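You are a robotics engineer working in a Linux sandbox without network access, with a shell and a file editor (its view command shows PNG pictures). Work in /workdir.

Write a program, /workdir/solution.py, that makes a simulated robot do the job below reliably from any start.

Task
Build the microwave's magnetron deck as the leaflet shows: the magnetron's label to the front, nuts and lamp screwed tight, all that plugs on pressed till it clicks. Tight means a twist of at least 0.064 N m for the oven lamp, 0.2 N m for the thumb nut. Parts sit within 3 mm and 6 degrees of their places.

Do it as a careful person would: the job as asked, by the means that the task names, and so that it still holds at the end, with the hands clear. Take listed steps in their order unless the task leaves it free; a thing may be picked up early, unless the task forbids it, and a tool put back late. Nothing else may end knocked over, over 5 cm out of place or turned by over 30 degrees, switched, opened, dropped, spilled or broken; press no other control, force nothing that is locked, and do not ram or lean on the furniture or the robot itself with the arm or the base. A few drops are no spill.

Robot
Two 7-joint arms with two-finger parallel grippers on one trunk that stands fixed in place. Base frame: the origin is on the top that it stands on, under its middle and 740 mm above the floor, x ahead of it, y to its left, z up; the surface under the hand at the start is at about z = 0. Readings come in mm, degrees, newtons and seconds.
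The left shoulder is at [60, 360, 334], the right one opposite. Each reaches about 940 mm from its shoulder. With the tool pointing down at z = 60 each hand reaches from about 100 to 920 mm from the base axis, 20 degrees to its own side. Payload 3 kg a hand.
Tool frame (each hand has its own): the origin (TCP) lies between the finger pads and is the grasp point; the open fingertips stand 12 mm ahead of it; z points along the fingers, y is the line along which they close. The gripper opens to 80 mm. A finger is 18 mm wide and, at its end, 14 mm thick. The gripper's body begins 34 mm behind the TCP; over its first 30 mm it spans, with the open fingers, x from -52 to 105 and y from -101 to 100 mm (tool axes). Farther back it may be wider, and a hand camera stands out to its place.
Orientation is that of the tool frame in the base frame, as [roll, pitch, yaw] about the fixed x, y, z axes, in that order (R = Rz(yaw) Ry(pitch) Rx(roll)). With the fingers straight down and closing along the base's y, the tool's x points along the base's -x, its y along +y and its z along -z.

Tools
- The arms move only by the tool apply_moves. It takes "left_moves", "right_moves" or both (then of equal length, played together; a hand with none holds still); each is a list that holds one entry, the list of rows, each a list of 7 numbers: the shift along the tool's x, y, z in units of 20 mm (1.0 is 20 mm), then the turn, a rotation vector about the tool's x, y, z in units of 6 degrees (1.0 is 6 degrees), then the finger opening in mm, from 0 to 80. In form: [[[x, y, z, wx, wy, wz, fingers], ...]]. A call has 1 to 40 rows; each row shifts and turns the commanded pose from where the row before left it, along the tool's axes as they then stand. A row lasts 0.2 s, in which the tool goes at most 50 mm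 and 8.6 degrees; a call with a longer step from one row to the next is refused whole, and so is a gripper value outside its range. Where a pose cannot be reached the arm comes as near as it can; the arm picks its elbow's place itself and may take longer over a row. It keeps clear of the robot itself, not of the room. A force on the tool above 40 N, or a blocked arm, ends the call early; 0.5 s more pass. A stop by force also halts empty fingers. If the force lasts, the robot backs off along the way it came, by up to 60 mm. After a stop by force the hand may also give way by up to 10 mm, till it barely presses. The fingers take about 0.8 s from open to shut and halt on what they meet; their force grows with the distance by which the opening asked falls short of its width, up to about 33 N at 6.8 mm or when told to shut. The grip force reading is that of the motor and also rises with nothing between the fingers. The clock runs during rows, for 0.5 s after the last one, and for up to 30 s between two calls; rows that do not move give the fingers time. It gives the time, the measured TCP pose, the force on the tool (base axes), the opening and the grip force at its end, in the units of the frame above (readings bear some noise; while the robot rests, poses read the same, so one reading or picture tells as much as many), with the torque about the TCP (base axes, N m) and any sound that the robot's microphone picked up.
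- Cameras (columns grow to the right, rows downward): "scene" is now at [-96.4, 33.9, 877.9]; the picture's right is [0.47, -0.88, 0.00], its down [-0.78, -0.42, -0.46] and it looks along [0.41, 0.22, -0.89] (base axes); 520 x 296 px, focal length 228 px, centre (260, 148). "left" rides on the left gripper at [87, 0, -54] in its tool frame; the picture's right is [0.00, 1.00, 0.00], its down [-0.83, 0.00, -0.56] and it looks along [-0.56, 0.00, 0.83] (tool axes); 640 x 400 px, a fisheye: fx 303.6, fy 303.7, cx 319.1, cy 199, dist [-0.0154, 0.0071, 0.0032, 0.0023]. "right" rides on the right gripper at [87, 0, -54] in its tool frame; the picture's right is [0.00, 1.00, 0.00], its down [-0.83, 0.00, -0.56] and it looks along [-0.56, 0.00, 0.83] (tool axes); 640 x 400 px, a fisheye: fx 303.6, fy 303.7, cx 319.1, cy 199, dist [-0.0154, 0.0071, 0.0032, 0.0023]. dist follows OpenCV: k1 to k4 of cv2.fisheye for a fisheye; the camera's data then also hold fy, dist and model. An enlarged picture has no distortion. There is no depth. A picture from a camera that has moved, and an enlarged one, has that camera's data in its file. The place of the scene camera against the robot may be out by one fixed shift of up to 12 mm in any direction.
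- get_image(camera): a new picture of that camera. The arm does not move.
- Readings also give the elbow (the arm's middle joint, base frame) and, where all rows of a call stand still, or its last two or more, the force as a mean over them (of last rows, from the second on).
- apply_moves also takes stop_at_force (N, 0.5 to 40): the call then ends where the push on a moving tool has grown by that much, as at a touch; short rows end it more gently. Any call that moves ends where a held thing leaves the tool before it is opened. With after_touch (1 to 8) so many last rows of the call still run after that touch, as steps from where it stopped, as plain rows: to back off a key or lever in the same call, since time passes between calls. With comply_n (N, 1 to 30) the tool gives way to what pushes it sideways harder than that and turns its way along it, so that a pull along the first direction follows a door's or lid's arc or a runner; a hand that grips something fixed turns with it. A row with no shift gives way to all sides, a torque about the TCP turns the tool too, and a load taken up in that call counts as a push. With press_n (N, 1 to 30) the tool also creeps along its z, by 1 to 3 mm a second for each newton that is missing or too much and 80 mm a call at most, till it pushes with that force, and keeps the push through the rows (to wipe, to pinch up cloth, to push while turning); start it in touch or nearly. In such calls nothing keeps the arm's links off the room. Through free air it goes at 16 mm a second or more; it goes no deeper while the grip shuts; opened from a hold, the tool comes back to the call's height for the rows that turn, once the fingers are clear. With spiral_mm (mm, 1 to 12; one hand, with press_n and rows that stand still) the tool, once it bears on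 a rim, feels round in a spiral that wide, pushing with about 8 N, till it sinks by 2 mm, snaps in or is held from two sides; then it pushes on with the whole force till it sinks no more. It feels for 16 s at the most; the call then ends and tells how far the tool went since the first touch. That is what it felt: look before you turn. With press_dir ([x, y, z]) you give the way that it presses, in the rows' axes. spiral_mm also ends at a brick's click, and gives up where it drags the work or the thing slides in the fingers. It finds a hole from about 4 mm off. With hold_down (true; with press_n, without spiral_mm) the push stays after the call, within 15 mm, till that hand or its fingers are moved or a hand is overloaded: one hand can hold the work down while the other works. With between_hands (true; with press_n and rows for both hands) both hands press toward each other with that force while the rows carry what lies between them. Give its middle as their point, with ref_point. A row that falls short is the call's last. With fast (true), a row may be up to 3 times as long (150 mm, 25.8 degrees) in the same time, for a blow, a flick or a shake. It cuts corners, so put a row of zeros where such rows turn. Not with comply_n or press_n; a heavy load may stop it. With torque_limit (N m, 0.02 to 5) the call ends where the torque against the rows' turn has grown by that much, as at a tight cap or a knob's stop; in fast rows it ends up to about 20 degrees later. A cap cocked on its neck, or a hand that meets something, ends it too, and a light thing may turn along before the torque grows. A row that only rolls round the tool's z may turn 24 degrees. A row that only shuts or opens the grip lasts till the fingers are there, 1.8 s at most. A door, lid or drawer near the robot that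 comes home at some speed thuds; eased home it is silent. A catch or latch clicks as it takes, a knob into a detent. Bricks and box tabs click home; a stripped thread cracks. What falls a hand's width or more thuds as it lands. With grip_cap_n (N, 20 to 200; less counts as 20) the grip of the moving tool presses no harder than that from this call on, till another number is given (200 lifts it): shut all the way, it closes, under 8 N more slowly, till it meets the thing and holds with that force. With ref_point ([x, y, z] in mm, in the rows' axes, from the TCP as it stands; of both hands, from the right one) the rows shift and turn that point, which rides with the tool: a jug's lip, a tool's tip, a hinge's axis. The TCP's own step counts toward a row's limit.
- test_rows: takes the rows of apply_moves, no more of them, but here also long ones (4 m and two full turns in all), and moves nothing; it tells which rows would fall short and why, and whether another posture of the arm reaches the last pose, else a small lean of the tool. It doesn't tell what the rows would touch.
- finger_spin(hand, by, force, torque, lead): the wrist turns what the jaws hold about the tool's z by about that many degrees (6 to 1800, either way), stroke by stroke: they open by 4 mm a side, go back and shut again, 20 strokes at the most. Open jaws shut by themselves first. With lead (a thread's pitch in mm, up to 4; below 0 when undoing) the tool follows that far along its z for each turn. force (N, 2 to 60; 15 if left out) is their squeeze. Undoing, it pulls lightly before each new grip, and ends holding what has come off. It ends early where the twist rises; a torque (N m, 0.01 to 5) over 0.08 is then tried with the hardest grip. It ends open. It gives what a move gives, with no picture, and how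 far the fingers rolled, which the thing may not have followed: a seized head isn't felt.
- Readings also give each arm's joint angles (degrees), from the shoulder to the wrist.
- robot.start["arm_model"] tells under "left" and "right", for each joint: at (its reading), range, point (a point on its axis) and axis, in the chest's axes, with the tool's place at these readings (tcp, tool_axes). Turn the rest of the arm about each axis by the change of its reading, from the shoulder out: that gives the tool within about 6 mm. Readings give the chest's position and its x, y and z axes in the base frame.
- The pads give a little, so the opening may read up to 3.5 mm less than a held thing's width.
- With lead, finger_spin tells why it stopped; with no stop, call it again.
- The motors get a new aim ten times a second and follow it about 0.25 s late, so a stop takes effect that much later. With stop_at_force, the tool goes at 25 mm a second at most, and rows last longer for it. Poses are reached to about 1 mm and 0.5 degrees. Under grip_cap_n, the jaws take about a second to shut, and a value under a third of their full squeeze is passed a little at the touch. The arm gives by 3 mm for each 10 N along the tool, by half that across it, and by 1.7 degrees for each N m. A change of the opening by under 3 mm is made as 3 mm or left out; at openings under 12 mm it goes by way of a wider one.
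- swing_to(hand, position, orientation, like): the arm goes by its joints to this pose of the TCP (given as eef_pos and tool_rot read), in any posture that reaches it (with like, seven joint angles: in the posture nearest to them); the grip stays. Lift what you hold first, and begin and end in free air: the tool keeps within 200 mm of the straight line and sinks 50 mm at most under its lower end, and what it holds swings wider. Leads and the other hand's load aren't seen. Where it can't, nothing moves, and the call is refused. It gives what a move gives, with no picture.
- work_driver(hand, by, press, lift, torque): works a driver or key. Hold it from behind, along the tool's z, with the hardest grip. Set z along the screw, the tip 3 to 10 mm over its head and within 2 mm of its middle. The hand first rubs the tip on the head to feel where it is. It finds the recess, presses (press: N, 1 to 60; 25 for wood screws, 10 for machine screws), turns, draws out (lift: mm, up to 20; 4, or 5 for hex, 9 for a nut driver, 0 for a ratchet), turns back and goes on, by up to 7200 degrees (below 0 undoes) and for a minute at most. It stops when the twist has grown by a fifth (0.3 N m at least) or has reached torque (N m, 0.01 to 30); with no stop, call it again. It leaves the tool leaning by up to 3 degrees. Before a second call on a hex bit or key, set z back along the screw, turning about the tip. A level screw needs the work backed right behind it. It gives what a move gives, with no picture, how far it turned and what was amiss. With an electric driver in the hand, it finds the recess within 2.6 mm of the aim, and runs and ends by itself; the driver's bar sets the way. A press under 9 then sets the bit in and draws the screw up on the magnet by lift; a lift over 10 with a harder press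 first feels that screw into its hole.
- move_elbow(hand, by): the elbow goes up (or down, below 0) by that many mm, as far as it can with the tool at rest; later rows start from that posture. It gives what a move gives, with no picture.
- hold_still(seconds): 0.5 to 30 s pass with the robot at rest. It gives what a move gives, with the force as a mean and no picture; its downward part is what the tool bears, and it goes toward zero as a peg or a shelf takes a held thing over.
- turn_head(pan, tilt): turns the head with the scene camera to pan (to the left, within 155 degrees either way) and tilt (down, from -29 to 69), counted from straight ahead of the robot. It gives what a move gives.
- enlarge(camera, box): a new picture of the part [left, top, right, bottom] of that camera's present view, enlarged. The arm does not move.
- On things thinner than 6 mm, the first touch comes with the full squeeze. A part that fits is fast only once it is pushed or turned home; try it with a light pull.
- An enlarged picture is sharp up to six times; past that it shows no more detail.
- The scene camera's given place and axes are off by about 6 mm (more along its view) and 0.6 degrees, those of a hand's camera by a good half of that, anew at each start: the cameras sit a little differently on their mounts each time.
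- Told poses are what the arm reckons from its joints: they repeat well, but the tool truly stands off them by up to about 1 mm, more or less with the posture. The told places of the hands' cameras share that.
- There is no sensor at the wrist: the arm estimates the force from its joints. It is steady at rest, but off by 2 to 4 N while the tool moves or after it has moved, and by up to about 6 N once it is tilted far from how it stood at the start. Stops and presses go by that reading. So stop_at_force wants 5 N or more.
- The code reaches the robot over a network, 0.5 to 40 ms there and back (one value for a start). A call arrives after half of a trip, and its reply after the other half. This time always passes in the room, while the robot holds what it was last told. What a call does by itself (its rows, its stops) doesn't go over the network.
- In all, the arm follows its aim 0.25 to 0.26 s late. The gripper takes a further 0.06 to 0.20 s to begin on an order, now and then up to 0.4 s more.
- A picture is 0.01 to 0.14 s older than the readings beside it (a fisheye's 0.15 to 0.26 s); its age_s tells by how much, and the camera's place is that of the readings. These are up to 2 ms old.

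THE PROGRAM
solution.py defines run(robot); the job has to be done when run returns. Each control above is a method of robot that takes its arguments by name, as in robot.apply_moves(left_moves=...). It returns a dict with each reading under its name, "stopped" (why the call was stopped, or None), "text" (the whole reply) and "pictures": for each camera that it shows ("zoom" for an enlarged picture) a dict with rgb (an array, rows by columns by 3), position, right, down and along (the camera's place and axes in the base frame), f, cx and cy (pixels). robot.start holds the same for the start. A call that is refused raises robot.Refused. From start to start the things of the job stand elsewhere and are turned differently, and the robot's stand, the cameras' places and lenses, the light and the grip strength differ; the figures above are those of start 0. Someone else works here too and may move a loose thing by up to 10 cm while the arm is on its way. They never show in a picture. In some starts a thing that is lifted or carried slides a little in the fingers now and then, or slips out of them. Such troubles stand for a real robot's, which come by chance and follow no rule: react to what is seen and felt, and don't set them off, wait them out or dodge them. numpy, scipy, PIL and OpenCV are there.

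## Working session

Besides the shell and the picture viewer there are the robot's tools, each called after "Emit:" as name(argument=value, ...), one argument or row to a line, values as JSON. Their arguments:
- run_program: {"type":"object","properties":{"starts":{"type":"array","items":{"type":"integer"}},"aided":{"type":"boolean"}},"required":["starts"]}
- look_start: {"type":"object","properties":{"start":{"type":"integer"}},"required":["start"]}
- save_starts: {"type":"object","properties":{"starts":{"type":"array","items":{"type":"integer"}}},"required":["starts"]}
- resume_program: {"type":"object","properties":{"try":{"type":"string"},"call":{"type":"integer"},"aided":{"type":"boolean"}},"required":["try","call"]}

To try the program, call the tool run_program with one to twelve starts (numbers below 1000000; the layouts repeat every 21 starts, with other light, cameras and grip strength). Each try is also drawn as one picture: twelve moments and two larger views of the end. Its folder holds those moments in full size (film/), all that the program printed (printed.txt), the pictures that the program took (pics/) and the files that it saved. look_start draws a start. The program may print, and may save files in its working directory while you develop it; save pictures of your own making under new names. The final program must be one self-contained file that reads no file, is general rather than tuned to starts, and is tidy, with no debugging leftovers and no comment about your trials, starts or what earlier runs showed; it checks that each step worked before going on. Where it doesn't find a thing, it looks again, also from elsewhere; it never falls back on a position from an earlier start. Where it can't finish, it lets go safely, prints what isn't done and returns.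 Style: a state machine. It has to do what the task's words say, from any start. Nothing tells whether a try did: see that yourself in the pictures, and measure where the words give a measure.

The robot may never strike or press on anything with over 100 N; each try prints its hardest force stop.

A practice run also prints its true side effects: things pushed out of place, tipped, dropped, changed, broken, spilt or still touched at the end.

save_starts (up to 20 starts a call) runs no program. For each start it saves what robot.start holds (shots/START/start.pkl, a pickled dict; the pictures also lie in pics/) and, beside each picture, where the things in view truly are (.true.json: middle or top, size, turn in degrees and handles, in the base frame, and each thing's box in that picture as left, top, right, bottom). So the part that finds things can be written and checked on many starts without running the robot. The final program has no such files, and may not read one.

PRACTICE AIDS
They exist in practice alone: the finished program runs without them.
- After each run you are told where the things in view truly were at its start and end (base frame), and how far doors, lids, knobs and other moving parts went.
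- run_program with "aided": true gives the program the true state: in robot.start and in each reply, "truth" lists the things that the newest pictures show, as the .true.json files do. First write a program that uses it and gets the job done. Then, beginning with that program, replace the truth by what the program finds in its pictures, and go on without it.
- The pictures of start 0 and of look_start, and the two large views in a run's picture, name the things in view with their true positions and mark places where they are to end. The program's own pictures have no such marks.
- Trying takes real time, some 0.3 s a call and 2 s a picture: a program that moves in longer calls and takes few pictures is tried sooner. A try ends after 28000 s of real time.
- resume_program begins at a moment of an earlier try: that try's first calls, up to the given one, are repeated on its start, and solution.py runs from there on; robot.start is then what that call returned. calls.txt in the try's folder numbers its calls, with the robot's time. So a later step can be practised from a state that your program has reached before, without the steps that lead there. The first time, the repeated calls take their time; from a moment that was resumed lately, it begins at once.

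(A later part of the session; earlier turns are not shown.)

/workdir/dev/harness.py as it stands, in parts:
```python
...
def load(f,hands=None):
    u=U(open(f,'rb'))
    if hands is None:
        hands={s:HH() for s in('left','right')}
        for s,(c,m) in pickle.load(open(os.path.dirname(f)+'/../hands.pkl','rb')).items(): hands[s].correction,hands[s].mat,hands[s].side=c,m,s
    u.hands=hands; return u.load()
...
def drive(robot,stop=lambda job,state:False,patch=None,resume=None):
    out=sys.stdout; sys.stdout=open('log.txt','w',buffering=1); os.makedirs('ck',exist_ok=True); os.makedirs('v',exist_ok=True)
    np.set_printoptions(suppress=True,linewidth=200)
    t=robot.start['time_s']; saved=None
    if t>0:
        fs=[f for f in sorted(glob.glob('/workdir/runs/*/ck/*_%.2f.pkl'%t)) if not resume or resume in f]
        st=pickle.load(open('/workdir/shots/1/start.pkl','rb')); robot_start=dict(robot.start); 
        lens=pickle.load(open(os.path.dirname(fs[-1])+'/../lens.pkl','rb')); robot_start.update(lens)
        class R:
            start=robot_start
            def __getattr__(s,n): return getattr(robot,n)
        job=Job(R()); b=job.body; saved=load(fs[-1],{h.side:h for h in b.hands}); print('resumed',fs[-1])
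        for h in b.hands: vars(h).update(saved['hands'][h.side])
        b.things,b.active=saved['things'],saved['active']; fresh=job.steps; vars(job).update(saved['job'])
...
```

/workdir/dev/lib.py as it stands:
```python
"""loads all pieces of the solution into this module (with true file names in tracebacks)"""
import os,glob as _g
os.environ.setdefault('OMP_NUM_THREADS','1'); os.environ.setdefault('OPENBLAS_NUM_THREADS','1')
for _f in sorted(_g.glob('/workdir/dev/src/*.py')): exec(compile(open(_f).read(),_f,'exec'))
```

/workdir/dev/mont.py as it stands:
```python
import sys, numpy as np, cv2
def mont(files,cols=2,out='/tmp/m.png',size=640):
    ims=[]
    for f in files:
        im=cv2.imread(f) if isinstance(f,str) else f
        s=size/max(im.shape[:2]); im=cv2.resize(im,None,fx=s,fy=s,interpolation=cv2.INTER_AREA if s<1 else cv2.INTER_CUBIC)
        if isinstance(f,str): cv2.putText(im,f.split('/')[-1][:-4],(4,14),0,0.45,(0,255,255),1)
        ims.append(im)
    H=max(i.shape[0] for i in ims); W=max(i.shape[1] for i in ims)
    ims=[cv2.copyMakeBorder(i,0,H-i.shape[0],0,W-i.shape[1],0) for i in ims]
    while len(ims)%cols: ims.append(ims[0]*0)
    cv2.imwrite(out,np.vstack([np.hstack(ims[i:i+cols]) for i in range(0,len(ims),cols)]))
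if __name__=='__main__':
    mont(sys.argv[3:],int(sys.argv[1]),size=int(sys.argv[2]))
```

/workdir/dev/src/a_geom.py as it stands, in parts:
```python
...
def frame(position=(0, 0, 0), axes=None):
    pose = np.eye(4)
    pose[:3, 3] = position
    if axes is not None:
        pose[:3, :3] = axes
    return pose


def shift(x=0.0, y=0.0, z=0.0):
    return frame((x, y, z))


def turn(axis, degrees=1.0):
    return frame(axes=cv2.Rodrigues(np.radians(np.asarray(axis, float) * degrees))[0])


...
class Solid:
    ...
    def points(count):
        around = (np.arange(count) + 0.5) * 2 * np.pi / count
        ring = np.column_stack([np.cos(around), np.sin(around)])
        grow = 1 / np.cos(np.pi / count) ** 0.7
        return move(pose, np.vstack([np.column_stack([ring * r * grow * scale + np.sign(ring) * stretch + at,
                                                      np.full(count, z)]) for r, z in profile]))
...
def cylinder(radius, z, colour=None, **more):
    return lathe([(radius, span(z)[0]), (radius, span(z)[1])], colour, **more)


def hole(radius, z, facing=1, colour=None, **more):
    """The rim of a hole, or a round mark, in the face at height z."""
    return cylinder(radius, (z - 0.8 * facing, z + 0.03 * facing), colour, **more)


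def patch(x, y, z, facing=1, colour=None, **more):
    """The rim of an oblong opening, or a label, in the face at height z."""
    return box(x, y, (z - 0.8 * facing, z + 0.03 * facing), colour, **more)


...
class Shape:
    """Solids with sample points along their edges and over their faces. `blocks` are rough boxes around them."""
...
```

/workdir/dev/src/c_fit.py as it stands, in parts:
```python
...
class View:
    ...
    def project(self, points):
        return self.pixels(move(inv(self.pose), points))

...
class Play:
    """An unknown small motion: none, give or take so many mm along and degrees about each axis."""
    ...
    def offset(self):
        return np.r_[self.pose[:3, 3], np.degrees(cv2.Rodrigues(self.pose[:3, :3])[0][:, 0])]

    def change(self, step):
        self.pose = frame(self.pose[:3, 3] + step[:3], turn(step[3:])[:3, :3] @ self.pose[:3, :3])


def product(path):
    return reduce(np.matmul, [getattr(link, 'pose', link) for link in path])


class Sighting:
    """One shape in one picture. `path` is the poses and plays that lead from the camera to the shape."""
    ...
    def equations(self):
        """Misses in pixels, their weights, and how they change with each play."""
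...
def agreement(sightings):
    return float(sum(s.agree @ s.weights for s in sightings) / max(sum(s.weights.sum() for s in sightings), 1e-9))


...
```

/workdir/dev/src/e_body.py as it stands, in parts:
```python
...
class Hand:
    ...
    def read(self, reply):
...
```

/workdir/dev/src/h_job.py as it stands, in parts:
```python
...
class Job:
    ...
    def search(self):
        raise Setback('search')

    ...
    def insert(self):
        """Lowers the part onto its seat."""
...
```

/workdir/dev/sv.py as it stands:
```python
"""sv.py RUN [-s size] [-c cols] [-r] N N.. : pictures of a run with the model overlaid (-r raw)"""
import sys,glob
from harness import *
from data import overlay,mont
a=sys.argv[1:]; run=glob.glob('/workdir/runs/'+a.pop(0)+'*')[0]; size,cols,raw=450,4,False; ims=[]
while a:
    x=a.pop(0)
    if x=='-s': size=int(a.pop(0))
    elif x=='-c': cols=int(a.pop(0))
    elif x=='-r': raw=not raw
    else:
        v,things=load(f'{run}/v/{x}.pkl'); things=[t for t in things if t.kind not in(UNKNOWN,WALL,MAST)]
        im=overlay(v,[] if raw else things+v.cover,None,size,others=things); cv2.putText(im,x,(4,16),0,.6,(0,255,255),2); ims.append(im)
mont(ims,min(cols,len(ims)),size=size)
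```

View /tmp/m.png

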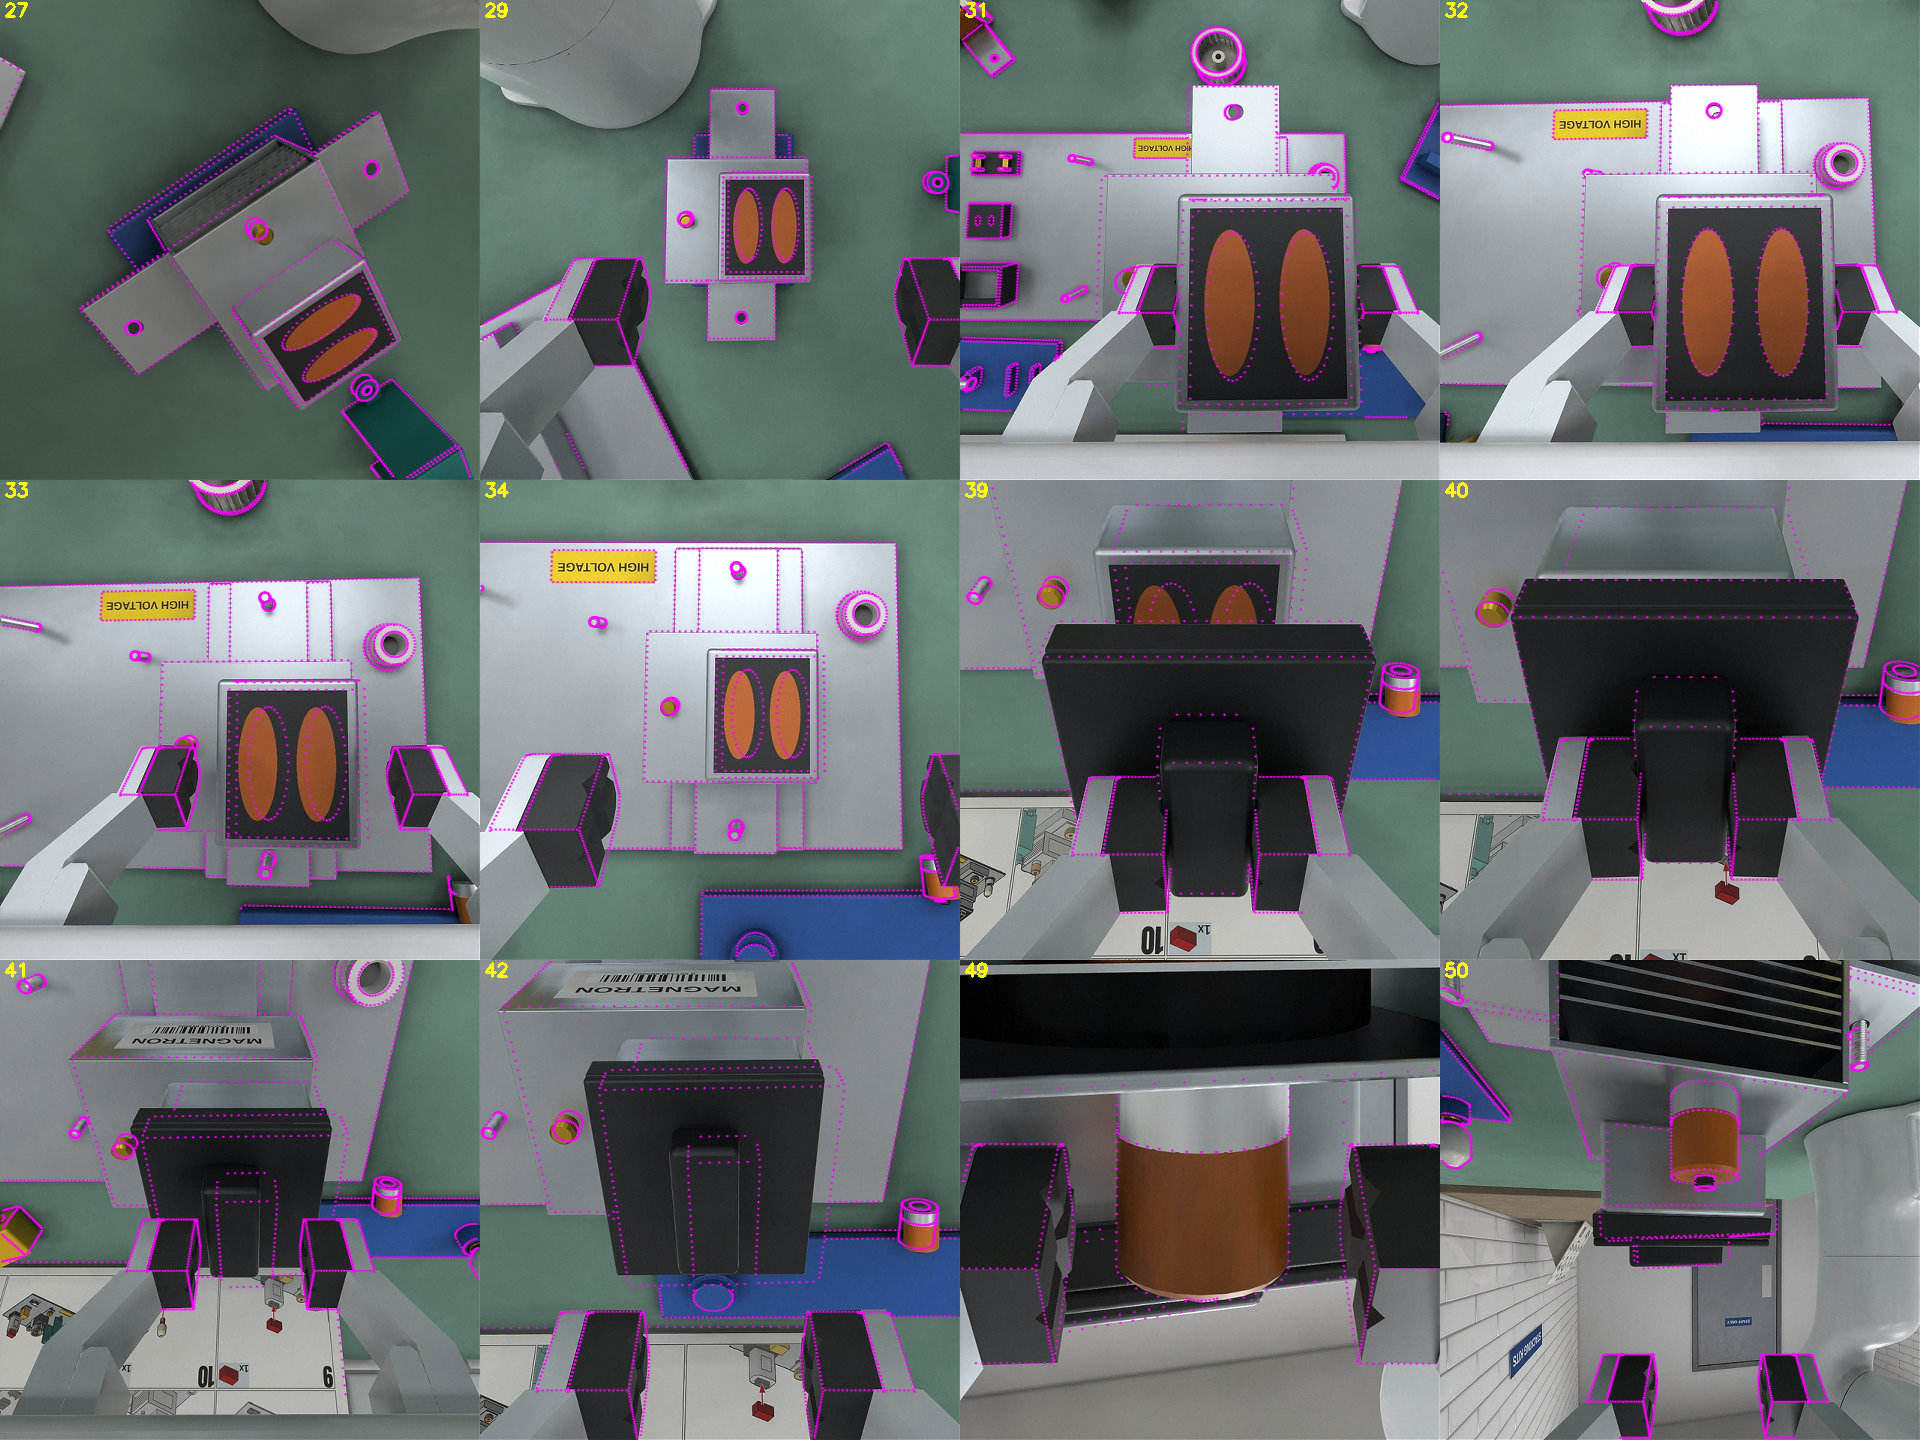

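```bash
cd /workdir; python3 - <<'E'
import json,glob,collections
S=collections.defaultdict(collections.Counter)
for f in glob.glob('shots/*/pics/*.true.json'):
    d=json.load(open(f)); d=d['things'] if isinstance(d,dict) else d
    for t in d: S[t['name']][tuple(t.get('size',()))]+=1
for k,v in S.items(): print(k,v.most_common(4))
print(d[0])
E
cd dev; python3 sv.py 013_start5 -s 640 -c 3 -r 27 28 34 39 50 56 && echo ok
```

```text
magnetron deck [((430.0, 200.0, 59.0), 60)]
mesh gasket [((41.0, 41.0, 4.0), 60)]
magnetron [((86.0, 180.0, 105.0), 60)]
fan motor [((54.0, 164.0, 53.0), 60)]
air duct [((44.0, 106.0, 100.0), 60)]
capacitor [((50.0, 32.0, 89.0), 57)]
rubber grommet [((18.0, 18.0, 12.0), 42)]
thumb nut [((26.0, 26.0, 15.0), 231)]
thermal cutout [((19.0, 19.0, 25.0), 57)]
filter box lid [((56.0, 64.0, 23.0), 60)]
cartridge fuse [((38.0, 10.0, 10.0), 60)]
power relay [((30.0, 28.0, 40.0), 57)]
terminal boot [((36.0, 20.0, 19.0), 36)]
blower wheel [((54.0, 54.0, 28.0), 48)]
oven lamp [((25.0, 25.0, 54.0), 9)]
parts board [((270.0, 70.0, 22.0), 3)]
{'name': 'magnetron deck', 'centre': [310.0, 58.0, 30.0], 'size': [430.0, 200.0, 59.0], 'yaw': -94.0, 'tilt': 0, 'foot_top_z': [0.0, 59.0], 'box': [-15, -141, 237, 82]}
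ok
```

View /tmp/m.png

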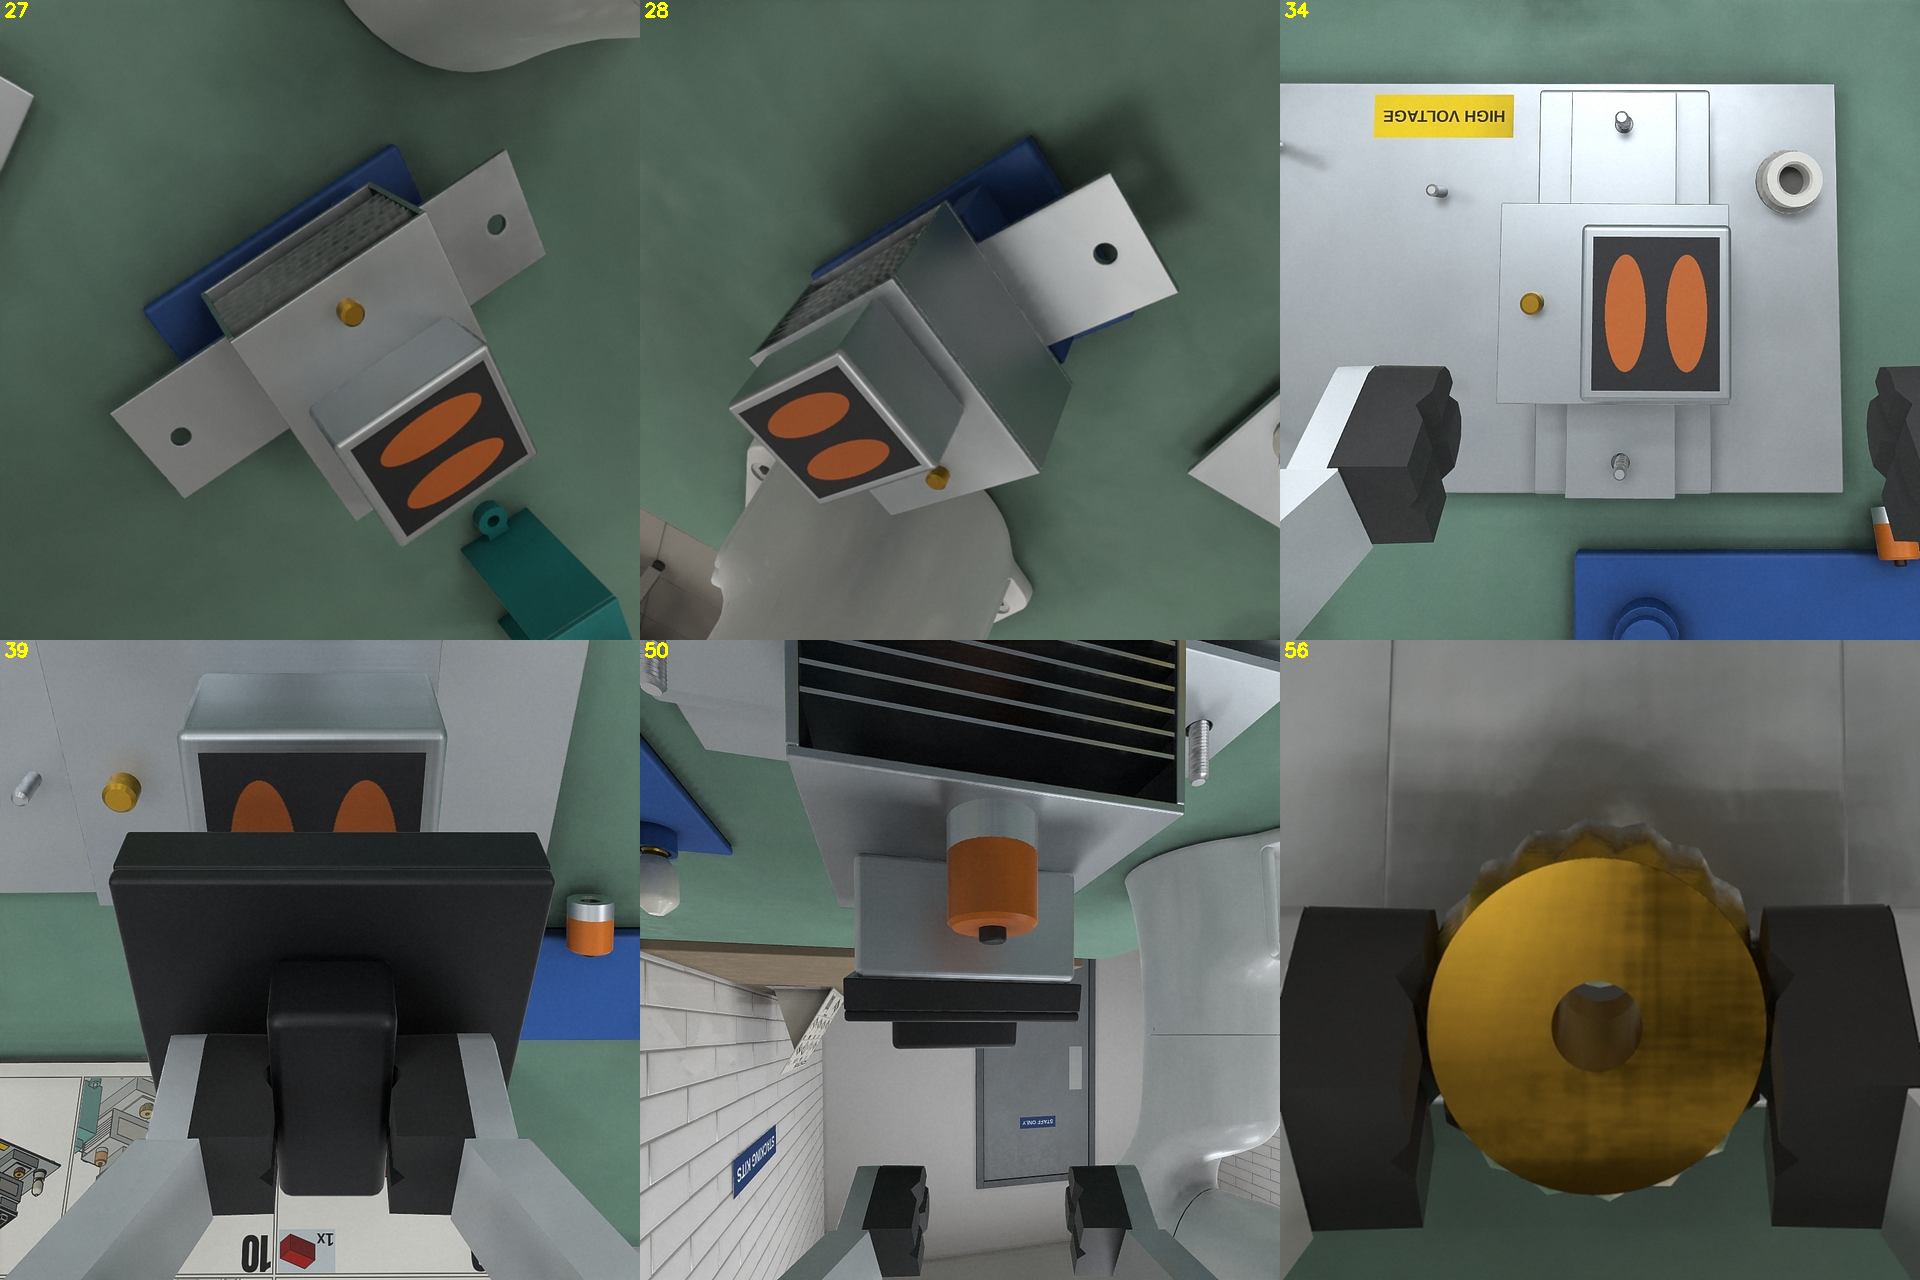

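```bash
cd /workdir/dev; cat pfit.py; sed -n 1,60p fit_parts.py
```

```text
"""offline: fit model parameters, object poses, hand-eye corrections"""
from models import *
import pickle,glob,os
from mont import mont
def loadv(f,corr=None):
    z=pickle.load(open(f,'rb')); v=View(z); v.hand=z['hand']; v.name=f; v.state=z['state']; v.truth=z.get('truth')
    v.tool=frame(v.state[v.hand+'_eef_pos'],Rotation.from_euler('xyz',v.state[v.hand+'_tool_rot'],degrees=True).as_matrix())
    v.start=int(f.split('start')[1].split('/')[0])
    if corr is not None: v.pose=v.told@corr[v.start,v.hand]
    return v
def draw(s,rel,crop=True):
    im=s.view.rgb[...,::-1].copy(); s.sample(rel); px=s.view.pixels(move(rel,s.points))
    if not len(px): return im
    lo=px.min(0)-15; hi=px.max(0)+15; c=(lo+hi)/2; r=min(320,(hi-lo).max()/2); k=320/r
    A=np.array([[k,0,320-k*c[0]],[0,k,320-k*c[1]]]); im=cv2.warpAffine(im,A,(640,640),flags=cv2.INTER_CUBIC); px=px*k+A[:,2]
    for q in px: cv2.circle(im,tuple((q*16).astype(int)),14,(255,0,255),-1,cv2.LINE_AA,4)
    return im[::-1,::-1].copy()
def pfit(name,groups,reaches,fix=(),calib=None,sig=2.,vs=(.4,.06),p=None,psig=(5,5,5,5,5,5),show=True):
    """groups: list of [pose, views]; calib: dict to be estimated"""
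    f,p0,sp=M[name]; p=P(p or p0); keys=[k for k in p if k not in fix]
    views=[(gi,v) for gi,g in enumerate(groups) for v in g[1]]
    ck=sorted({(v.start,v.hand) for g,v in views}) if calib is not None else []
    nk,ng,nv=len(keys),len(groups),len(views); N=nk+6*(ng+nv+len(ck))
    x=np.zeros(N); base=np.array([p[k] for k in keys],float)
    spread=np.r_[[sig]*nk,list(psig)*ng,([vs[0]]*3+[vs[1]]*3)*nv,[3,3,3,.4,.4,.4]*len(ck)]
    def rel(x,i):
        gi,v=views[i]; o=nk+6*gi; w=nk+6*(ng+i); C=v.pose
        if ck: c=nk+6*(ng+nv+ck.index((v.start,v.hand))); C=v.pose@nudge(np.eye(4),x[c:c+6])
        return inv(C@nudge(np.eye(4),x[w:w+6]))@nudge(groups[gi][0],x[o:o+6])
    for ri,reach in enumerate(reaches):
        free=reach>0; reach=abs(reach)
        q=P(p); q.update(zip(keys,base+x[:nk])); sh=Shape(f(q),sp); E=sh.edges; si=E[:,15].astype(int); off=np.cumsum([0]+[len(s.points) for s in sh.solids])[si]
        def pts(sol):
            V=np.vstack([s.points for s in sol]); return V[off+E[:,16].astype(int)]*(1-E[:,18:19])+V[off+E[:,17].astype(int)]*E[:,18:19]
        P0=pts(sh.solids); dP=np.zeros((len(E),3,nk))
        if free:
          for j,k in enumerate(keys):
            q2=P(q); q2[k]+=.01; dP[...,j]=(pts(f(q2))-P0)/.01
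        S=[Sighting(v,sh) for g,v in views]; ch=[]
        for i,s in enumerate(S):
            r=rel(x,i); s.sample(r); s.search(r,reach); s.p0=s.points.copy(); c=np.zeros((6,N)); gi,v=views[i]
            idx=list(range(nk+6*gi,nk+6*gi+6))+list(range(nk+6*(ng+i),nk+6*(ng+i)+6))
            if ck: o=nk+6*(ng+nv+ck.index((v.start,v.hand))); idx+=list(range(o,o+6))
            for j in idx: y=x.copy(); y[j]+=1e-3; c[:,j]=twist(rel(y,i)@inv(r))/1e-3
            ch.append(c)
        x0=x.copy()
        for it in range(5):
            A=np.diag(spread**-2.); b=-x/spread**2
            for i,s in enumerate(S):
                s.points=s.p0+dP[s.rows]@(x-x0)[:nk]; r=rel(x,i); m,w,J=s.equations(r); Jf=J@ch[i]; Jf[:,:nk]=np.einsum('nj,njk->nk',J[:,:3]@r[:3,:3],dP[s.rows])
                w=w/(.6*s.reach)**2; A+=Jf.T@(Jf*w[:,None]); b+=Jf.T@(m*w)
            if not free: b[:nk]=0
            x=x+np.linalg.solve(A,b)
    sd=np.sqrt(np.diag(np.linalg.inv(A))); q=P(p); q.update(zip(keys,base+x[:nk]))
    if show: print(name,' '.join('%s=%.2f%s'%(k,q[k],'?' if sd[j]>.25 else '') for j,k in enumerate(keys)))
    for gi,g in enumerate(groups):
        T=nudge(g[0],x[nk+6*gi:nk+6*gi+6]); g.append(T)
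        if show: print('  pose',T[:3,3].round(2),Rotation.from_matrix(T[:3,:3]).as_euler('xyz',degrees=True).round(2),'n',len(g[1]))
    d=x[nk+6*ng:nk+6*(ng+nv)].reshape(-1,6)
    if show: print('  view rms',np.sqrt((d**2).mean(0)).round(2),'agree',np.round([(s.agree*s.weights).sum()/max(1e-9,s.weights.sum()) for s in S],2))
    for j,k in enumerate(ck):
        o=nk+6*(ng+nv+j); calib[k]=calib.get(k,np.eye(4))@nudge(np.eye(4),x[o:o+6]); print('  calib',k,twist(calib[k]).round(2),sd[o:o+6].round(2))
    sh=Shape(f(q),sp); ims=[draw(Sighting(v,sh),rel(x,i)) for i,(g,v) in enumerate(views)]
    for g in groups: g[0]=g.pop()
    return q,ims
from pfit import *
import sys,re
q,cal,T=pickle.load(open('deck3.pkl','rb'))
def truth(s,name):
    for l in open(f'../runs/007_start{s}/log.txt'):
        if l.startswith('{') and eval(l)['name'].split()[-1]==name: return eval(l)
ZC=dict(grommet=6,gasket=2,nut=7.5,cutout=12.5,relay=12,boot=9.5,fuse=0,lamp=27,lid=11.5,wheel=14,capacitor=44.5,duct=50,motor=26.5,magnetron=30.5)
try: res=pickle.load(open('parts.pkl','rb'))
except: res={}
for name in sys.argv[2:]:
    G=[]
    for s in(2,4):
        t=truth(s,name); vs=[loadv(f,cal) for f in sorted(glob.glob(f'../runs/007_start{s}/{name}_*.pkl'))]
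        if len(vs)<2: continue
        R=turn(Z,t['yaw'])
        if t['tilt']>60:
            R=R@(turn(Y,-t['tilt']) if name=='cutout' else turn(X,t['tilt']))
        if name=='lamp' and s==2: R=turn(Z,t['yaw'])@turn(Y,-93)
        G.append([frame(t['centre'])@R@shift(0,0,-ZC[name]),vs])
    if name=='lamp':
        best=[]
        for k in range(4):
            g=[[frame(truth(2,name)['centre'])@turn(Z,-14+90*k)@turn(Y,93)@shift(0,0,-27),G[0][1]]]; best.append(g[0][0])
        G[0][0]=best[int(os.environ.get('K',0))]
    lying=name in('cutout','relay','lamp','fuse')
    q,ims=pfit(name,G,[-3,-2,-1.5,1.2,1,1,.7,.5,.5],psig=(1,1,1 if lying else .3)+((2,2,2) if lying else (.02,.02,1)),vs=(.5,.03),sig=1.5)
    res[name]=(dict(q),[g[0] for g in G]); pickle.dump(ims,open(f'/tmp/ims_{name}.pkl','wb'))
pickle.dump(res,open('parts.pkl','wb'))
n=int(sys.argv[1]); I=[]
for name in sys.argv[2:]:
    ims=pickle.load(open(f'/tmp/ims_{name}.pkl','rb')); I+=[ims[i*len(ims)//n] for i in range(n)]
mont(I,6,out='/tmp/m2.png',size=330)
```

```bash
cd /workdir/dev; cat > refit.py <<'E'
"""refit(solids_fn, params, groups, spacing): groups = [(pose, [(view, others)])]"""
from harness import *
from data import overlay,mont
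from scipy.spatial import cKDTree
class Pm(dict):
    __getattr__=dict.__getitem__
def views_of(run,ns,kind,near=None):
    run=glob.glob('/workdir/runs/'+run+'*')[0]; out=[]; pose=None
    for n in ns:
        v,things=load(f'{run}/v/{n}.pkl'); things=[t for t in things if t.kind not in(UNKNOWN,WALL)]
        own=[t for t in things if t.kind is kind]
        if len(v.cover)>1 and v.cover[1].kind is kind: t=v.cover.pop()
        else: t=min(own,key=lambda t:np.linalg.norm(v.project(t.middle)-320) if near is None else np.linalg.norm(t.middle-near))
        out.append((v,[o for o in things if o is not t])); pose=t.pose
    return [pose,out]
def refit(fn,p0,groups,spacing,reaches=(-3,-2,2,1.5,1,1,.7,.5,.5),sig=1.5,fix=(),slop=.5,play=(3,2)):
    p=Pm(p0); keys=[k for k in p if k not in fix]; base=np.array([p[k] for k in keys],float); x=np.zeros(len(keys))
    paths=[[frame(g[0][:3,3]),Play(*(g[2] if len(g)>2 else play)),frame(-g[0][:3,3])@g[0]] for g in groups]; dummy=Play(1e-3,1e-3)
    vp=[[Play(slop,slop/12) for _ in g[1]] for g in groups]
    plays=[pa[1] for pa in paths]+[q for l in vp for q in l]; col={q:len(keys)+6*i+np.arange(6) for i,q in enumerate(plays)}
    stiff=np.r_[[sig]*len(keys),np.concatenate([q.spread for q in plays])]**-2.
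    for reach in reaches:
        p.update(zip(keys,base+x)); sol=fn(p); sh=Shape(sol,spacing); E=sh.edges; tree=cKDTree(E[:,:3]); dP=np.zeros((len(E),3,len(keys)))
        if reach>0:
            ab=[]
            for e in E:
                V=sol[int(e[15])].points; d=V-e[:3]; t=d@e[3:6]; on=np.flatnonzero(np.linalg.norm(d-t[:,None]*e[3:6],axis=1)<1e-4); a,b=on[t[on].argmin()],on[t[on].argmax()]; ab.append((int(e[15]),a,b,-t[a]/(t[b]-t[a])))
            ab=np.array(ab); off=np.cumsum([0]+[len(s.points) for s in sol])[ab[:,0].astype(int)]
            def pts(s): V=np.vstack([q.points for q in s]); return V[off+ab[:,1].astype(int)]*(1-ab[:,3:])+V[off+ab[:,2].astype(int)]*ab[:,3:]
            for j,k in enumerate(keys): q=Pm(p); q[k]+=.01; dP[...,j]=(pts(fn(q))-pts(sol))/.01
        S=[Sighting(v,sh,[q,inv(v.pose)]+pa+[dummy],o) for g,pa,l in zip(groups,paths,vp) for (v,o),q in zip(g[1],l)]
        for s in S: s.search(abs(reach)); s.p0=s.points.copy(); s.d=dP[tree.query(s.points)[1]] if len(s.points) else dP[:0]
        x0=x.copy()
        for it in range(5):
            A=np.diag(stiff); b=-stiff*np.r_[x,np.concatenate([q.offset() for q in plays])]
            for s in S:
                s.points=s.p0+s.d@(x-x0); m,w,ch=s.equations(); J=np.zeros((len(m),len(stiff))); J[:,:len(keys)]=np.einsum('nj,njk->nk',ch.pop(dummy)[:,:3],s.d)
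                for q,c in ch.items(): J[:,col[q]]=c
                w=w/(.5*s.reach)**2; A+=J.T@(J*w[:,None]); b+=J.T@(m*w)
            if reach<0: b[:len(keys)]=0
            st=np.linalg.solve(A,b); x=x+st[:len(keys)]
            for q in plays: q.change(st[col[q]])
    sd=np.sqrt(np.diag(np.linalg.inv(A))); p.update(zip(keys,base+x))
    print(' '.join('%s=%.2f%s'%(k,p[k],'?' if sd[j]>.2 else '') for j,k in enumerate(keys))); print(' agree',np.round([agreement([s]) for s in S],2))
    for pa in paths: T=product(pa); print('  pose',T[:3,3].round(1),Rotation.from_matrix(T[:3,:3]).as_euler('xyz',degrees=True).round(1))
    ims=[]
    for s in S:
        s.shape=Shape(fn(p),spacing); s.search(1); im=s.view.rgb[...,::-1].copy(); px=s.pixels
        if len(px):
            lo=px.min(0)-15; hi=px.max(0)+15; c=(lo+hi)/2; k=320/min(320,(hi-lo).max()/2); M=np.array([[k,0,320-k*c[0]],[0,k,320-k*c[1]]]); im=cv2.warpAffine(im,M,(640,640),flags=cv2.INTER_CUBIC)
            for q in px*k+M[:,2]: cv2.circle(im,tuple((q*16).astype(int)),14,(255,0,255),-1,cv2.LINE_AA,4)
        ims.append(im)
    return p,ims,[product(pa) for pa in paths]
E
cat > /tmp/r.py <<'E'
import sys; sys.path.insert(0,'/workdir/dev')
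from refit import *
def fn(p):
    s=[box(p.fw,p.fl,(0,p.ft),'metal'), box(p.bw,p.bl,(p.ft,p.bt),'metal'), box((p.x0,p.x1),p.l,(p.bt,p.top),'metal',1.5), cylinder(p.pr,(p.bt,p.pt),at=(p.px,0)), patch(p.kw,p.kl,p.top,1,at=(p.cx,0))]
    for side in BOTH: s+=[hole(p.hr,p.ft,at=(0,75*side)), hole(1,p.top+.05,1,at=(p.cx+p.ex*side,0),scale=(p.ea,p.eb))]
    return s
p=dict(fw=47.7,fl=179,ft=2.6,bw=85.6,bl=73.8,bt=53,x0=-41,x1=9,l=58,top=83.7,pr=3.85,pt=58.6,px=30,kw=43,kl=51,cx=-16,hr=3.95,ex=10.2,ea=7,eb=19.5)
R='013_start5'; G=[views_of(R,[27,28,29,30],MAGNETRON),views_of(R,[31],MAGNETRON),views_of(R,[33,34,39,40,47,48],MAGNETRON)]
G[2][0]=views_of(R,[33],DECK)[0]@shift(-110,0,41); G[2].append((1,.4))
p,ims,_=refit(fn,p,G,2.5,fix=['ft']); mont(ims,4,size=480)
E
python3 /tmp/r.py
```

```text
fw=47.68 fl=179.47 bw=85.21 bl=73.62 bt=53.20 x0=-41.15 x1=8.75 l=58.16 top=83.73 pr=3.99 pt=58.07? px=30.08 kw=42.13 kl=50.12 cx=-16.20 hr=4.01 ex=10.13 ea=6.79 eb=19.18
 agree [0.27 0.24 0.51 0.41 0.45 0.7  0.69 0.55 0.4  0.35 0.45]
  pose [230.3 391.2  33.3] [ 1.000e-01  2.800e+00 -1.182e+02]
  pose [313.  162.  186.9] [  0.5   0.2 -89.8]
  pose [314.2 159.   41.2] [ -0.   -0.  -90.1]
```

View /tmp/m.png

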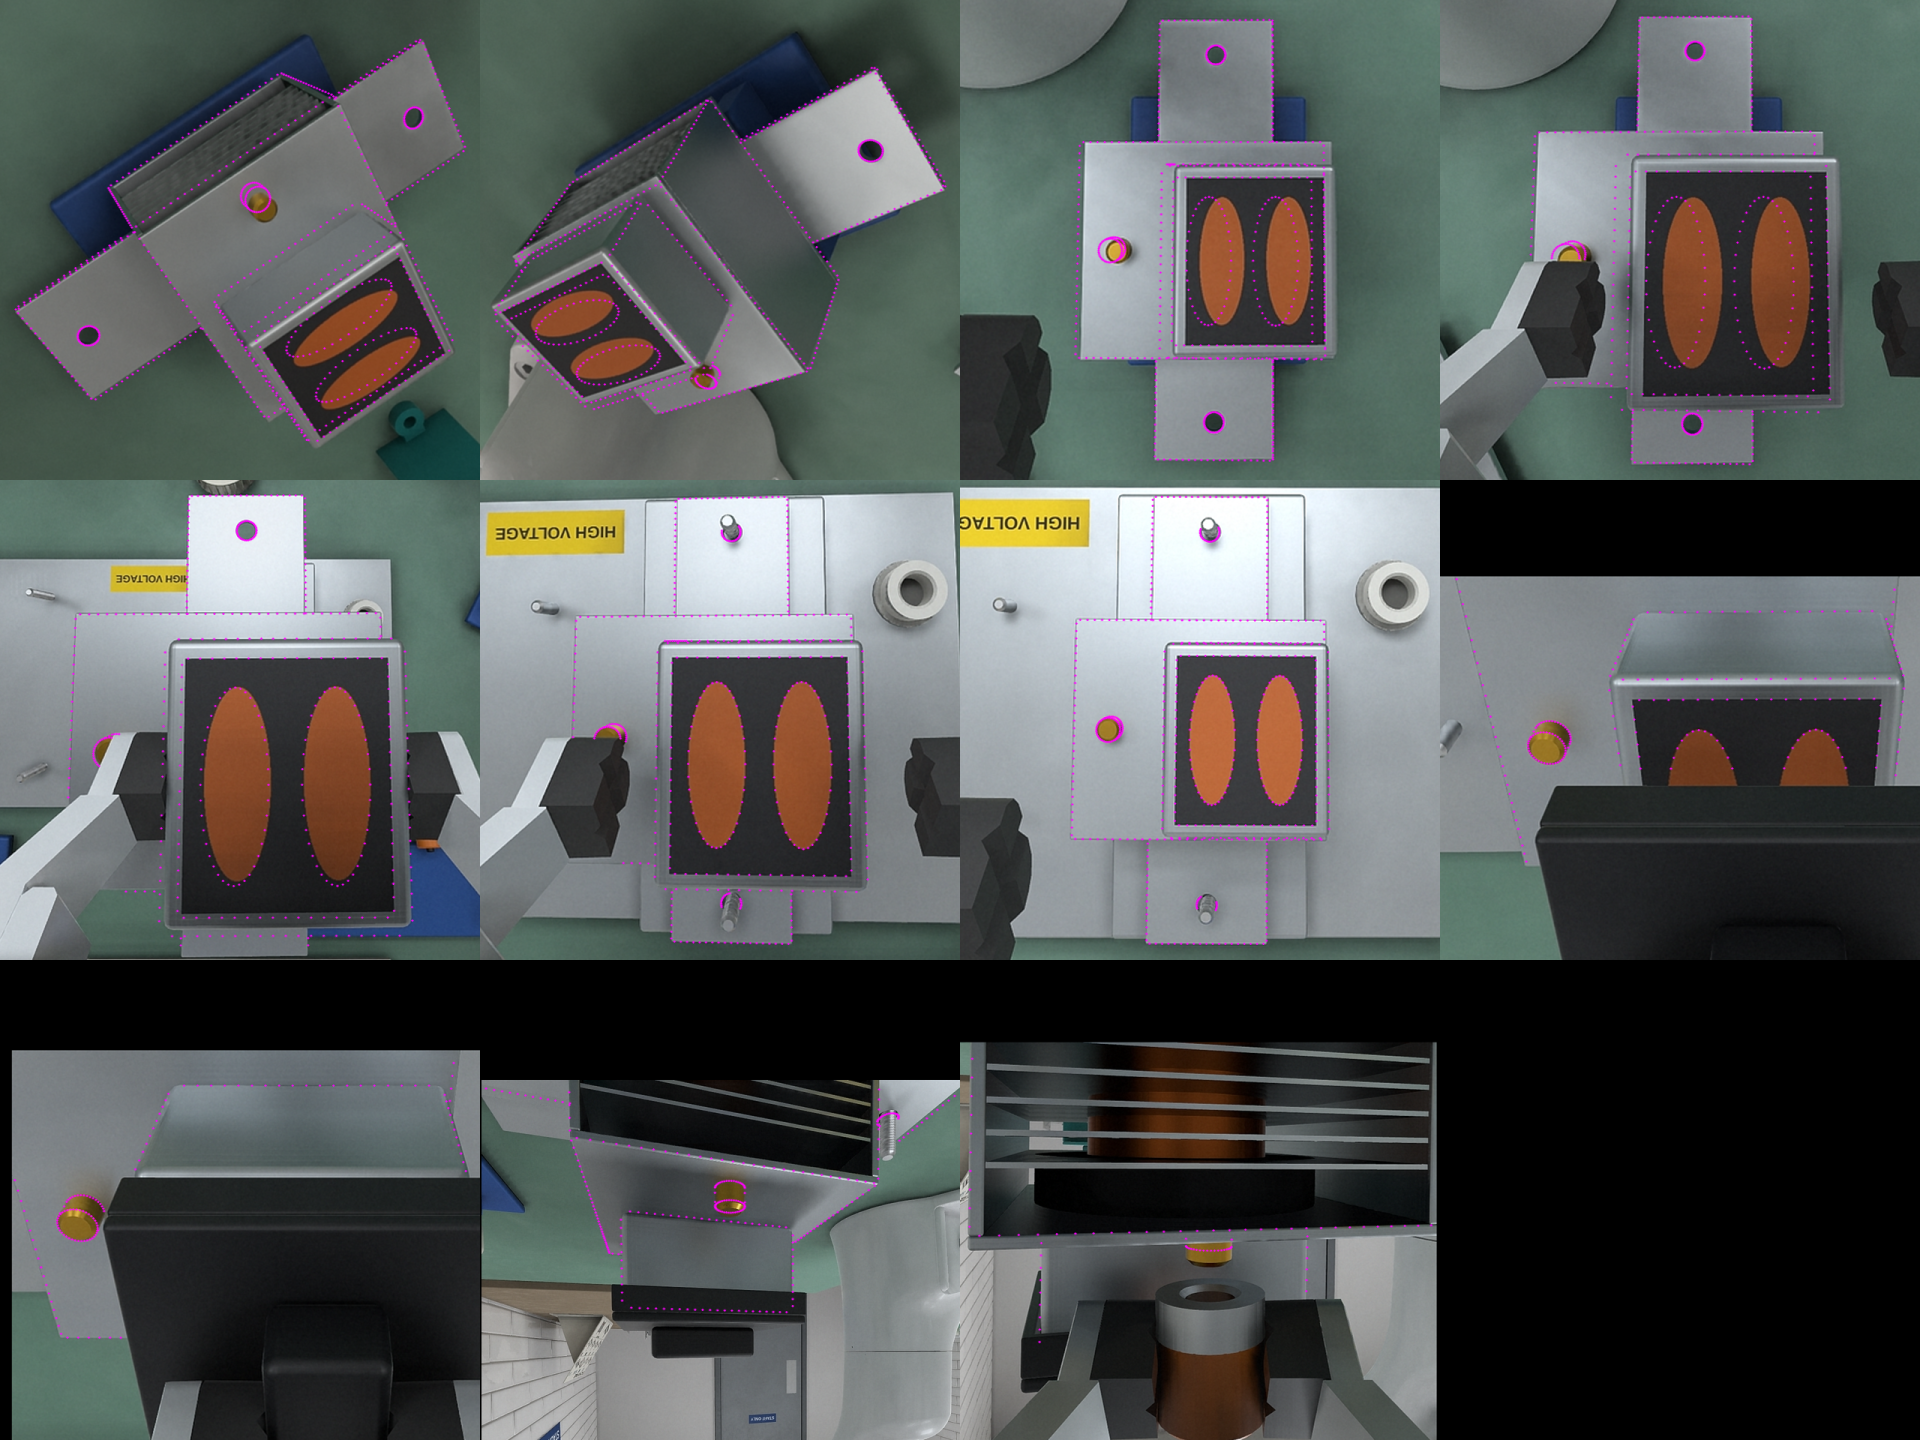

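```bash
cd /workdir/dev; python3 - <<'E'
s=open('/tmp/r.py').read()
s=s.replace("bt=53,","bt=54.7,").replace("pt=58.6","pt=60.5").replace("top=83.7","top=84.5").replace("ft=2.6","ft=3")
s=s.replace("G[2][0]=views_of(R,[33],DECK)[0]@shift(-110,0,41); G[2].append((1,.4))","G[2][0]=views_of(R,[33],DECK)[0]@shift(-110,0,40.3); G[2].append(((1,1,.3),.4)); G[0][0]=shift(230.3,391.2,33)@turn(Z,-118.2); G[0].append((1.5,(.2,.2,1)))")
s=s.replace("fix=['ft']","reaches=(-2,-1.5,1.5,1,1,.7,.5,.5),slop=.4").replace("mont(ims,4,size=480)","mont([ims[i] for i in (0,1,3,4,6,8,9,10)],4,size=480)")
open('/tmp/r.py','w').write(s)
E
python3 /tmp/r.py
```

```text
fw=47.62 fl=179.55 ft=2.98? bw=85.52 bl=73.46 bt=54.99? x0=-40.72 x1=8.77 l=58.02 top=85.56? pr=3.95 pt=60.07? px=29.87 kw=41.85 kl=49.85 cx=-16.04 hr=3.99 ex=10.05 ea=6.75 eb=19.03
 agree [0.58 0.59 0.77 0.74 0.36 0.67 0.65 0.49 0.41 0.46 0.62]
  pose [230.1 391.   32.5] [ 1.000e-01 -0.000e+00 -1.181e+02]
  pose [313.5 162.2 188. ] [  0.8   0.6 -89.8]
  pose [314.  158.9  40.4] [  0.1  -0.3 -90.1]
```

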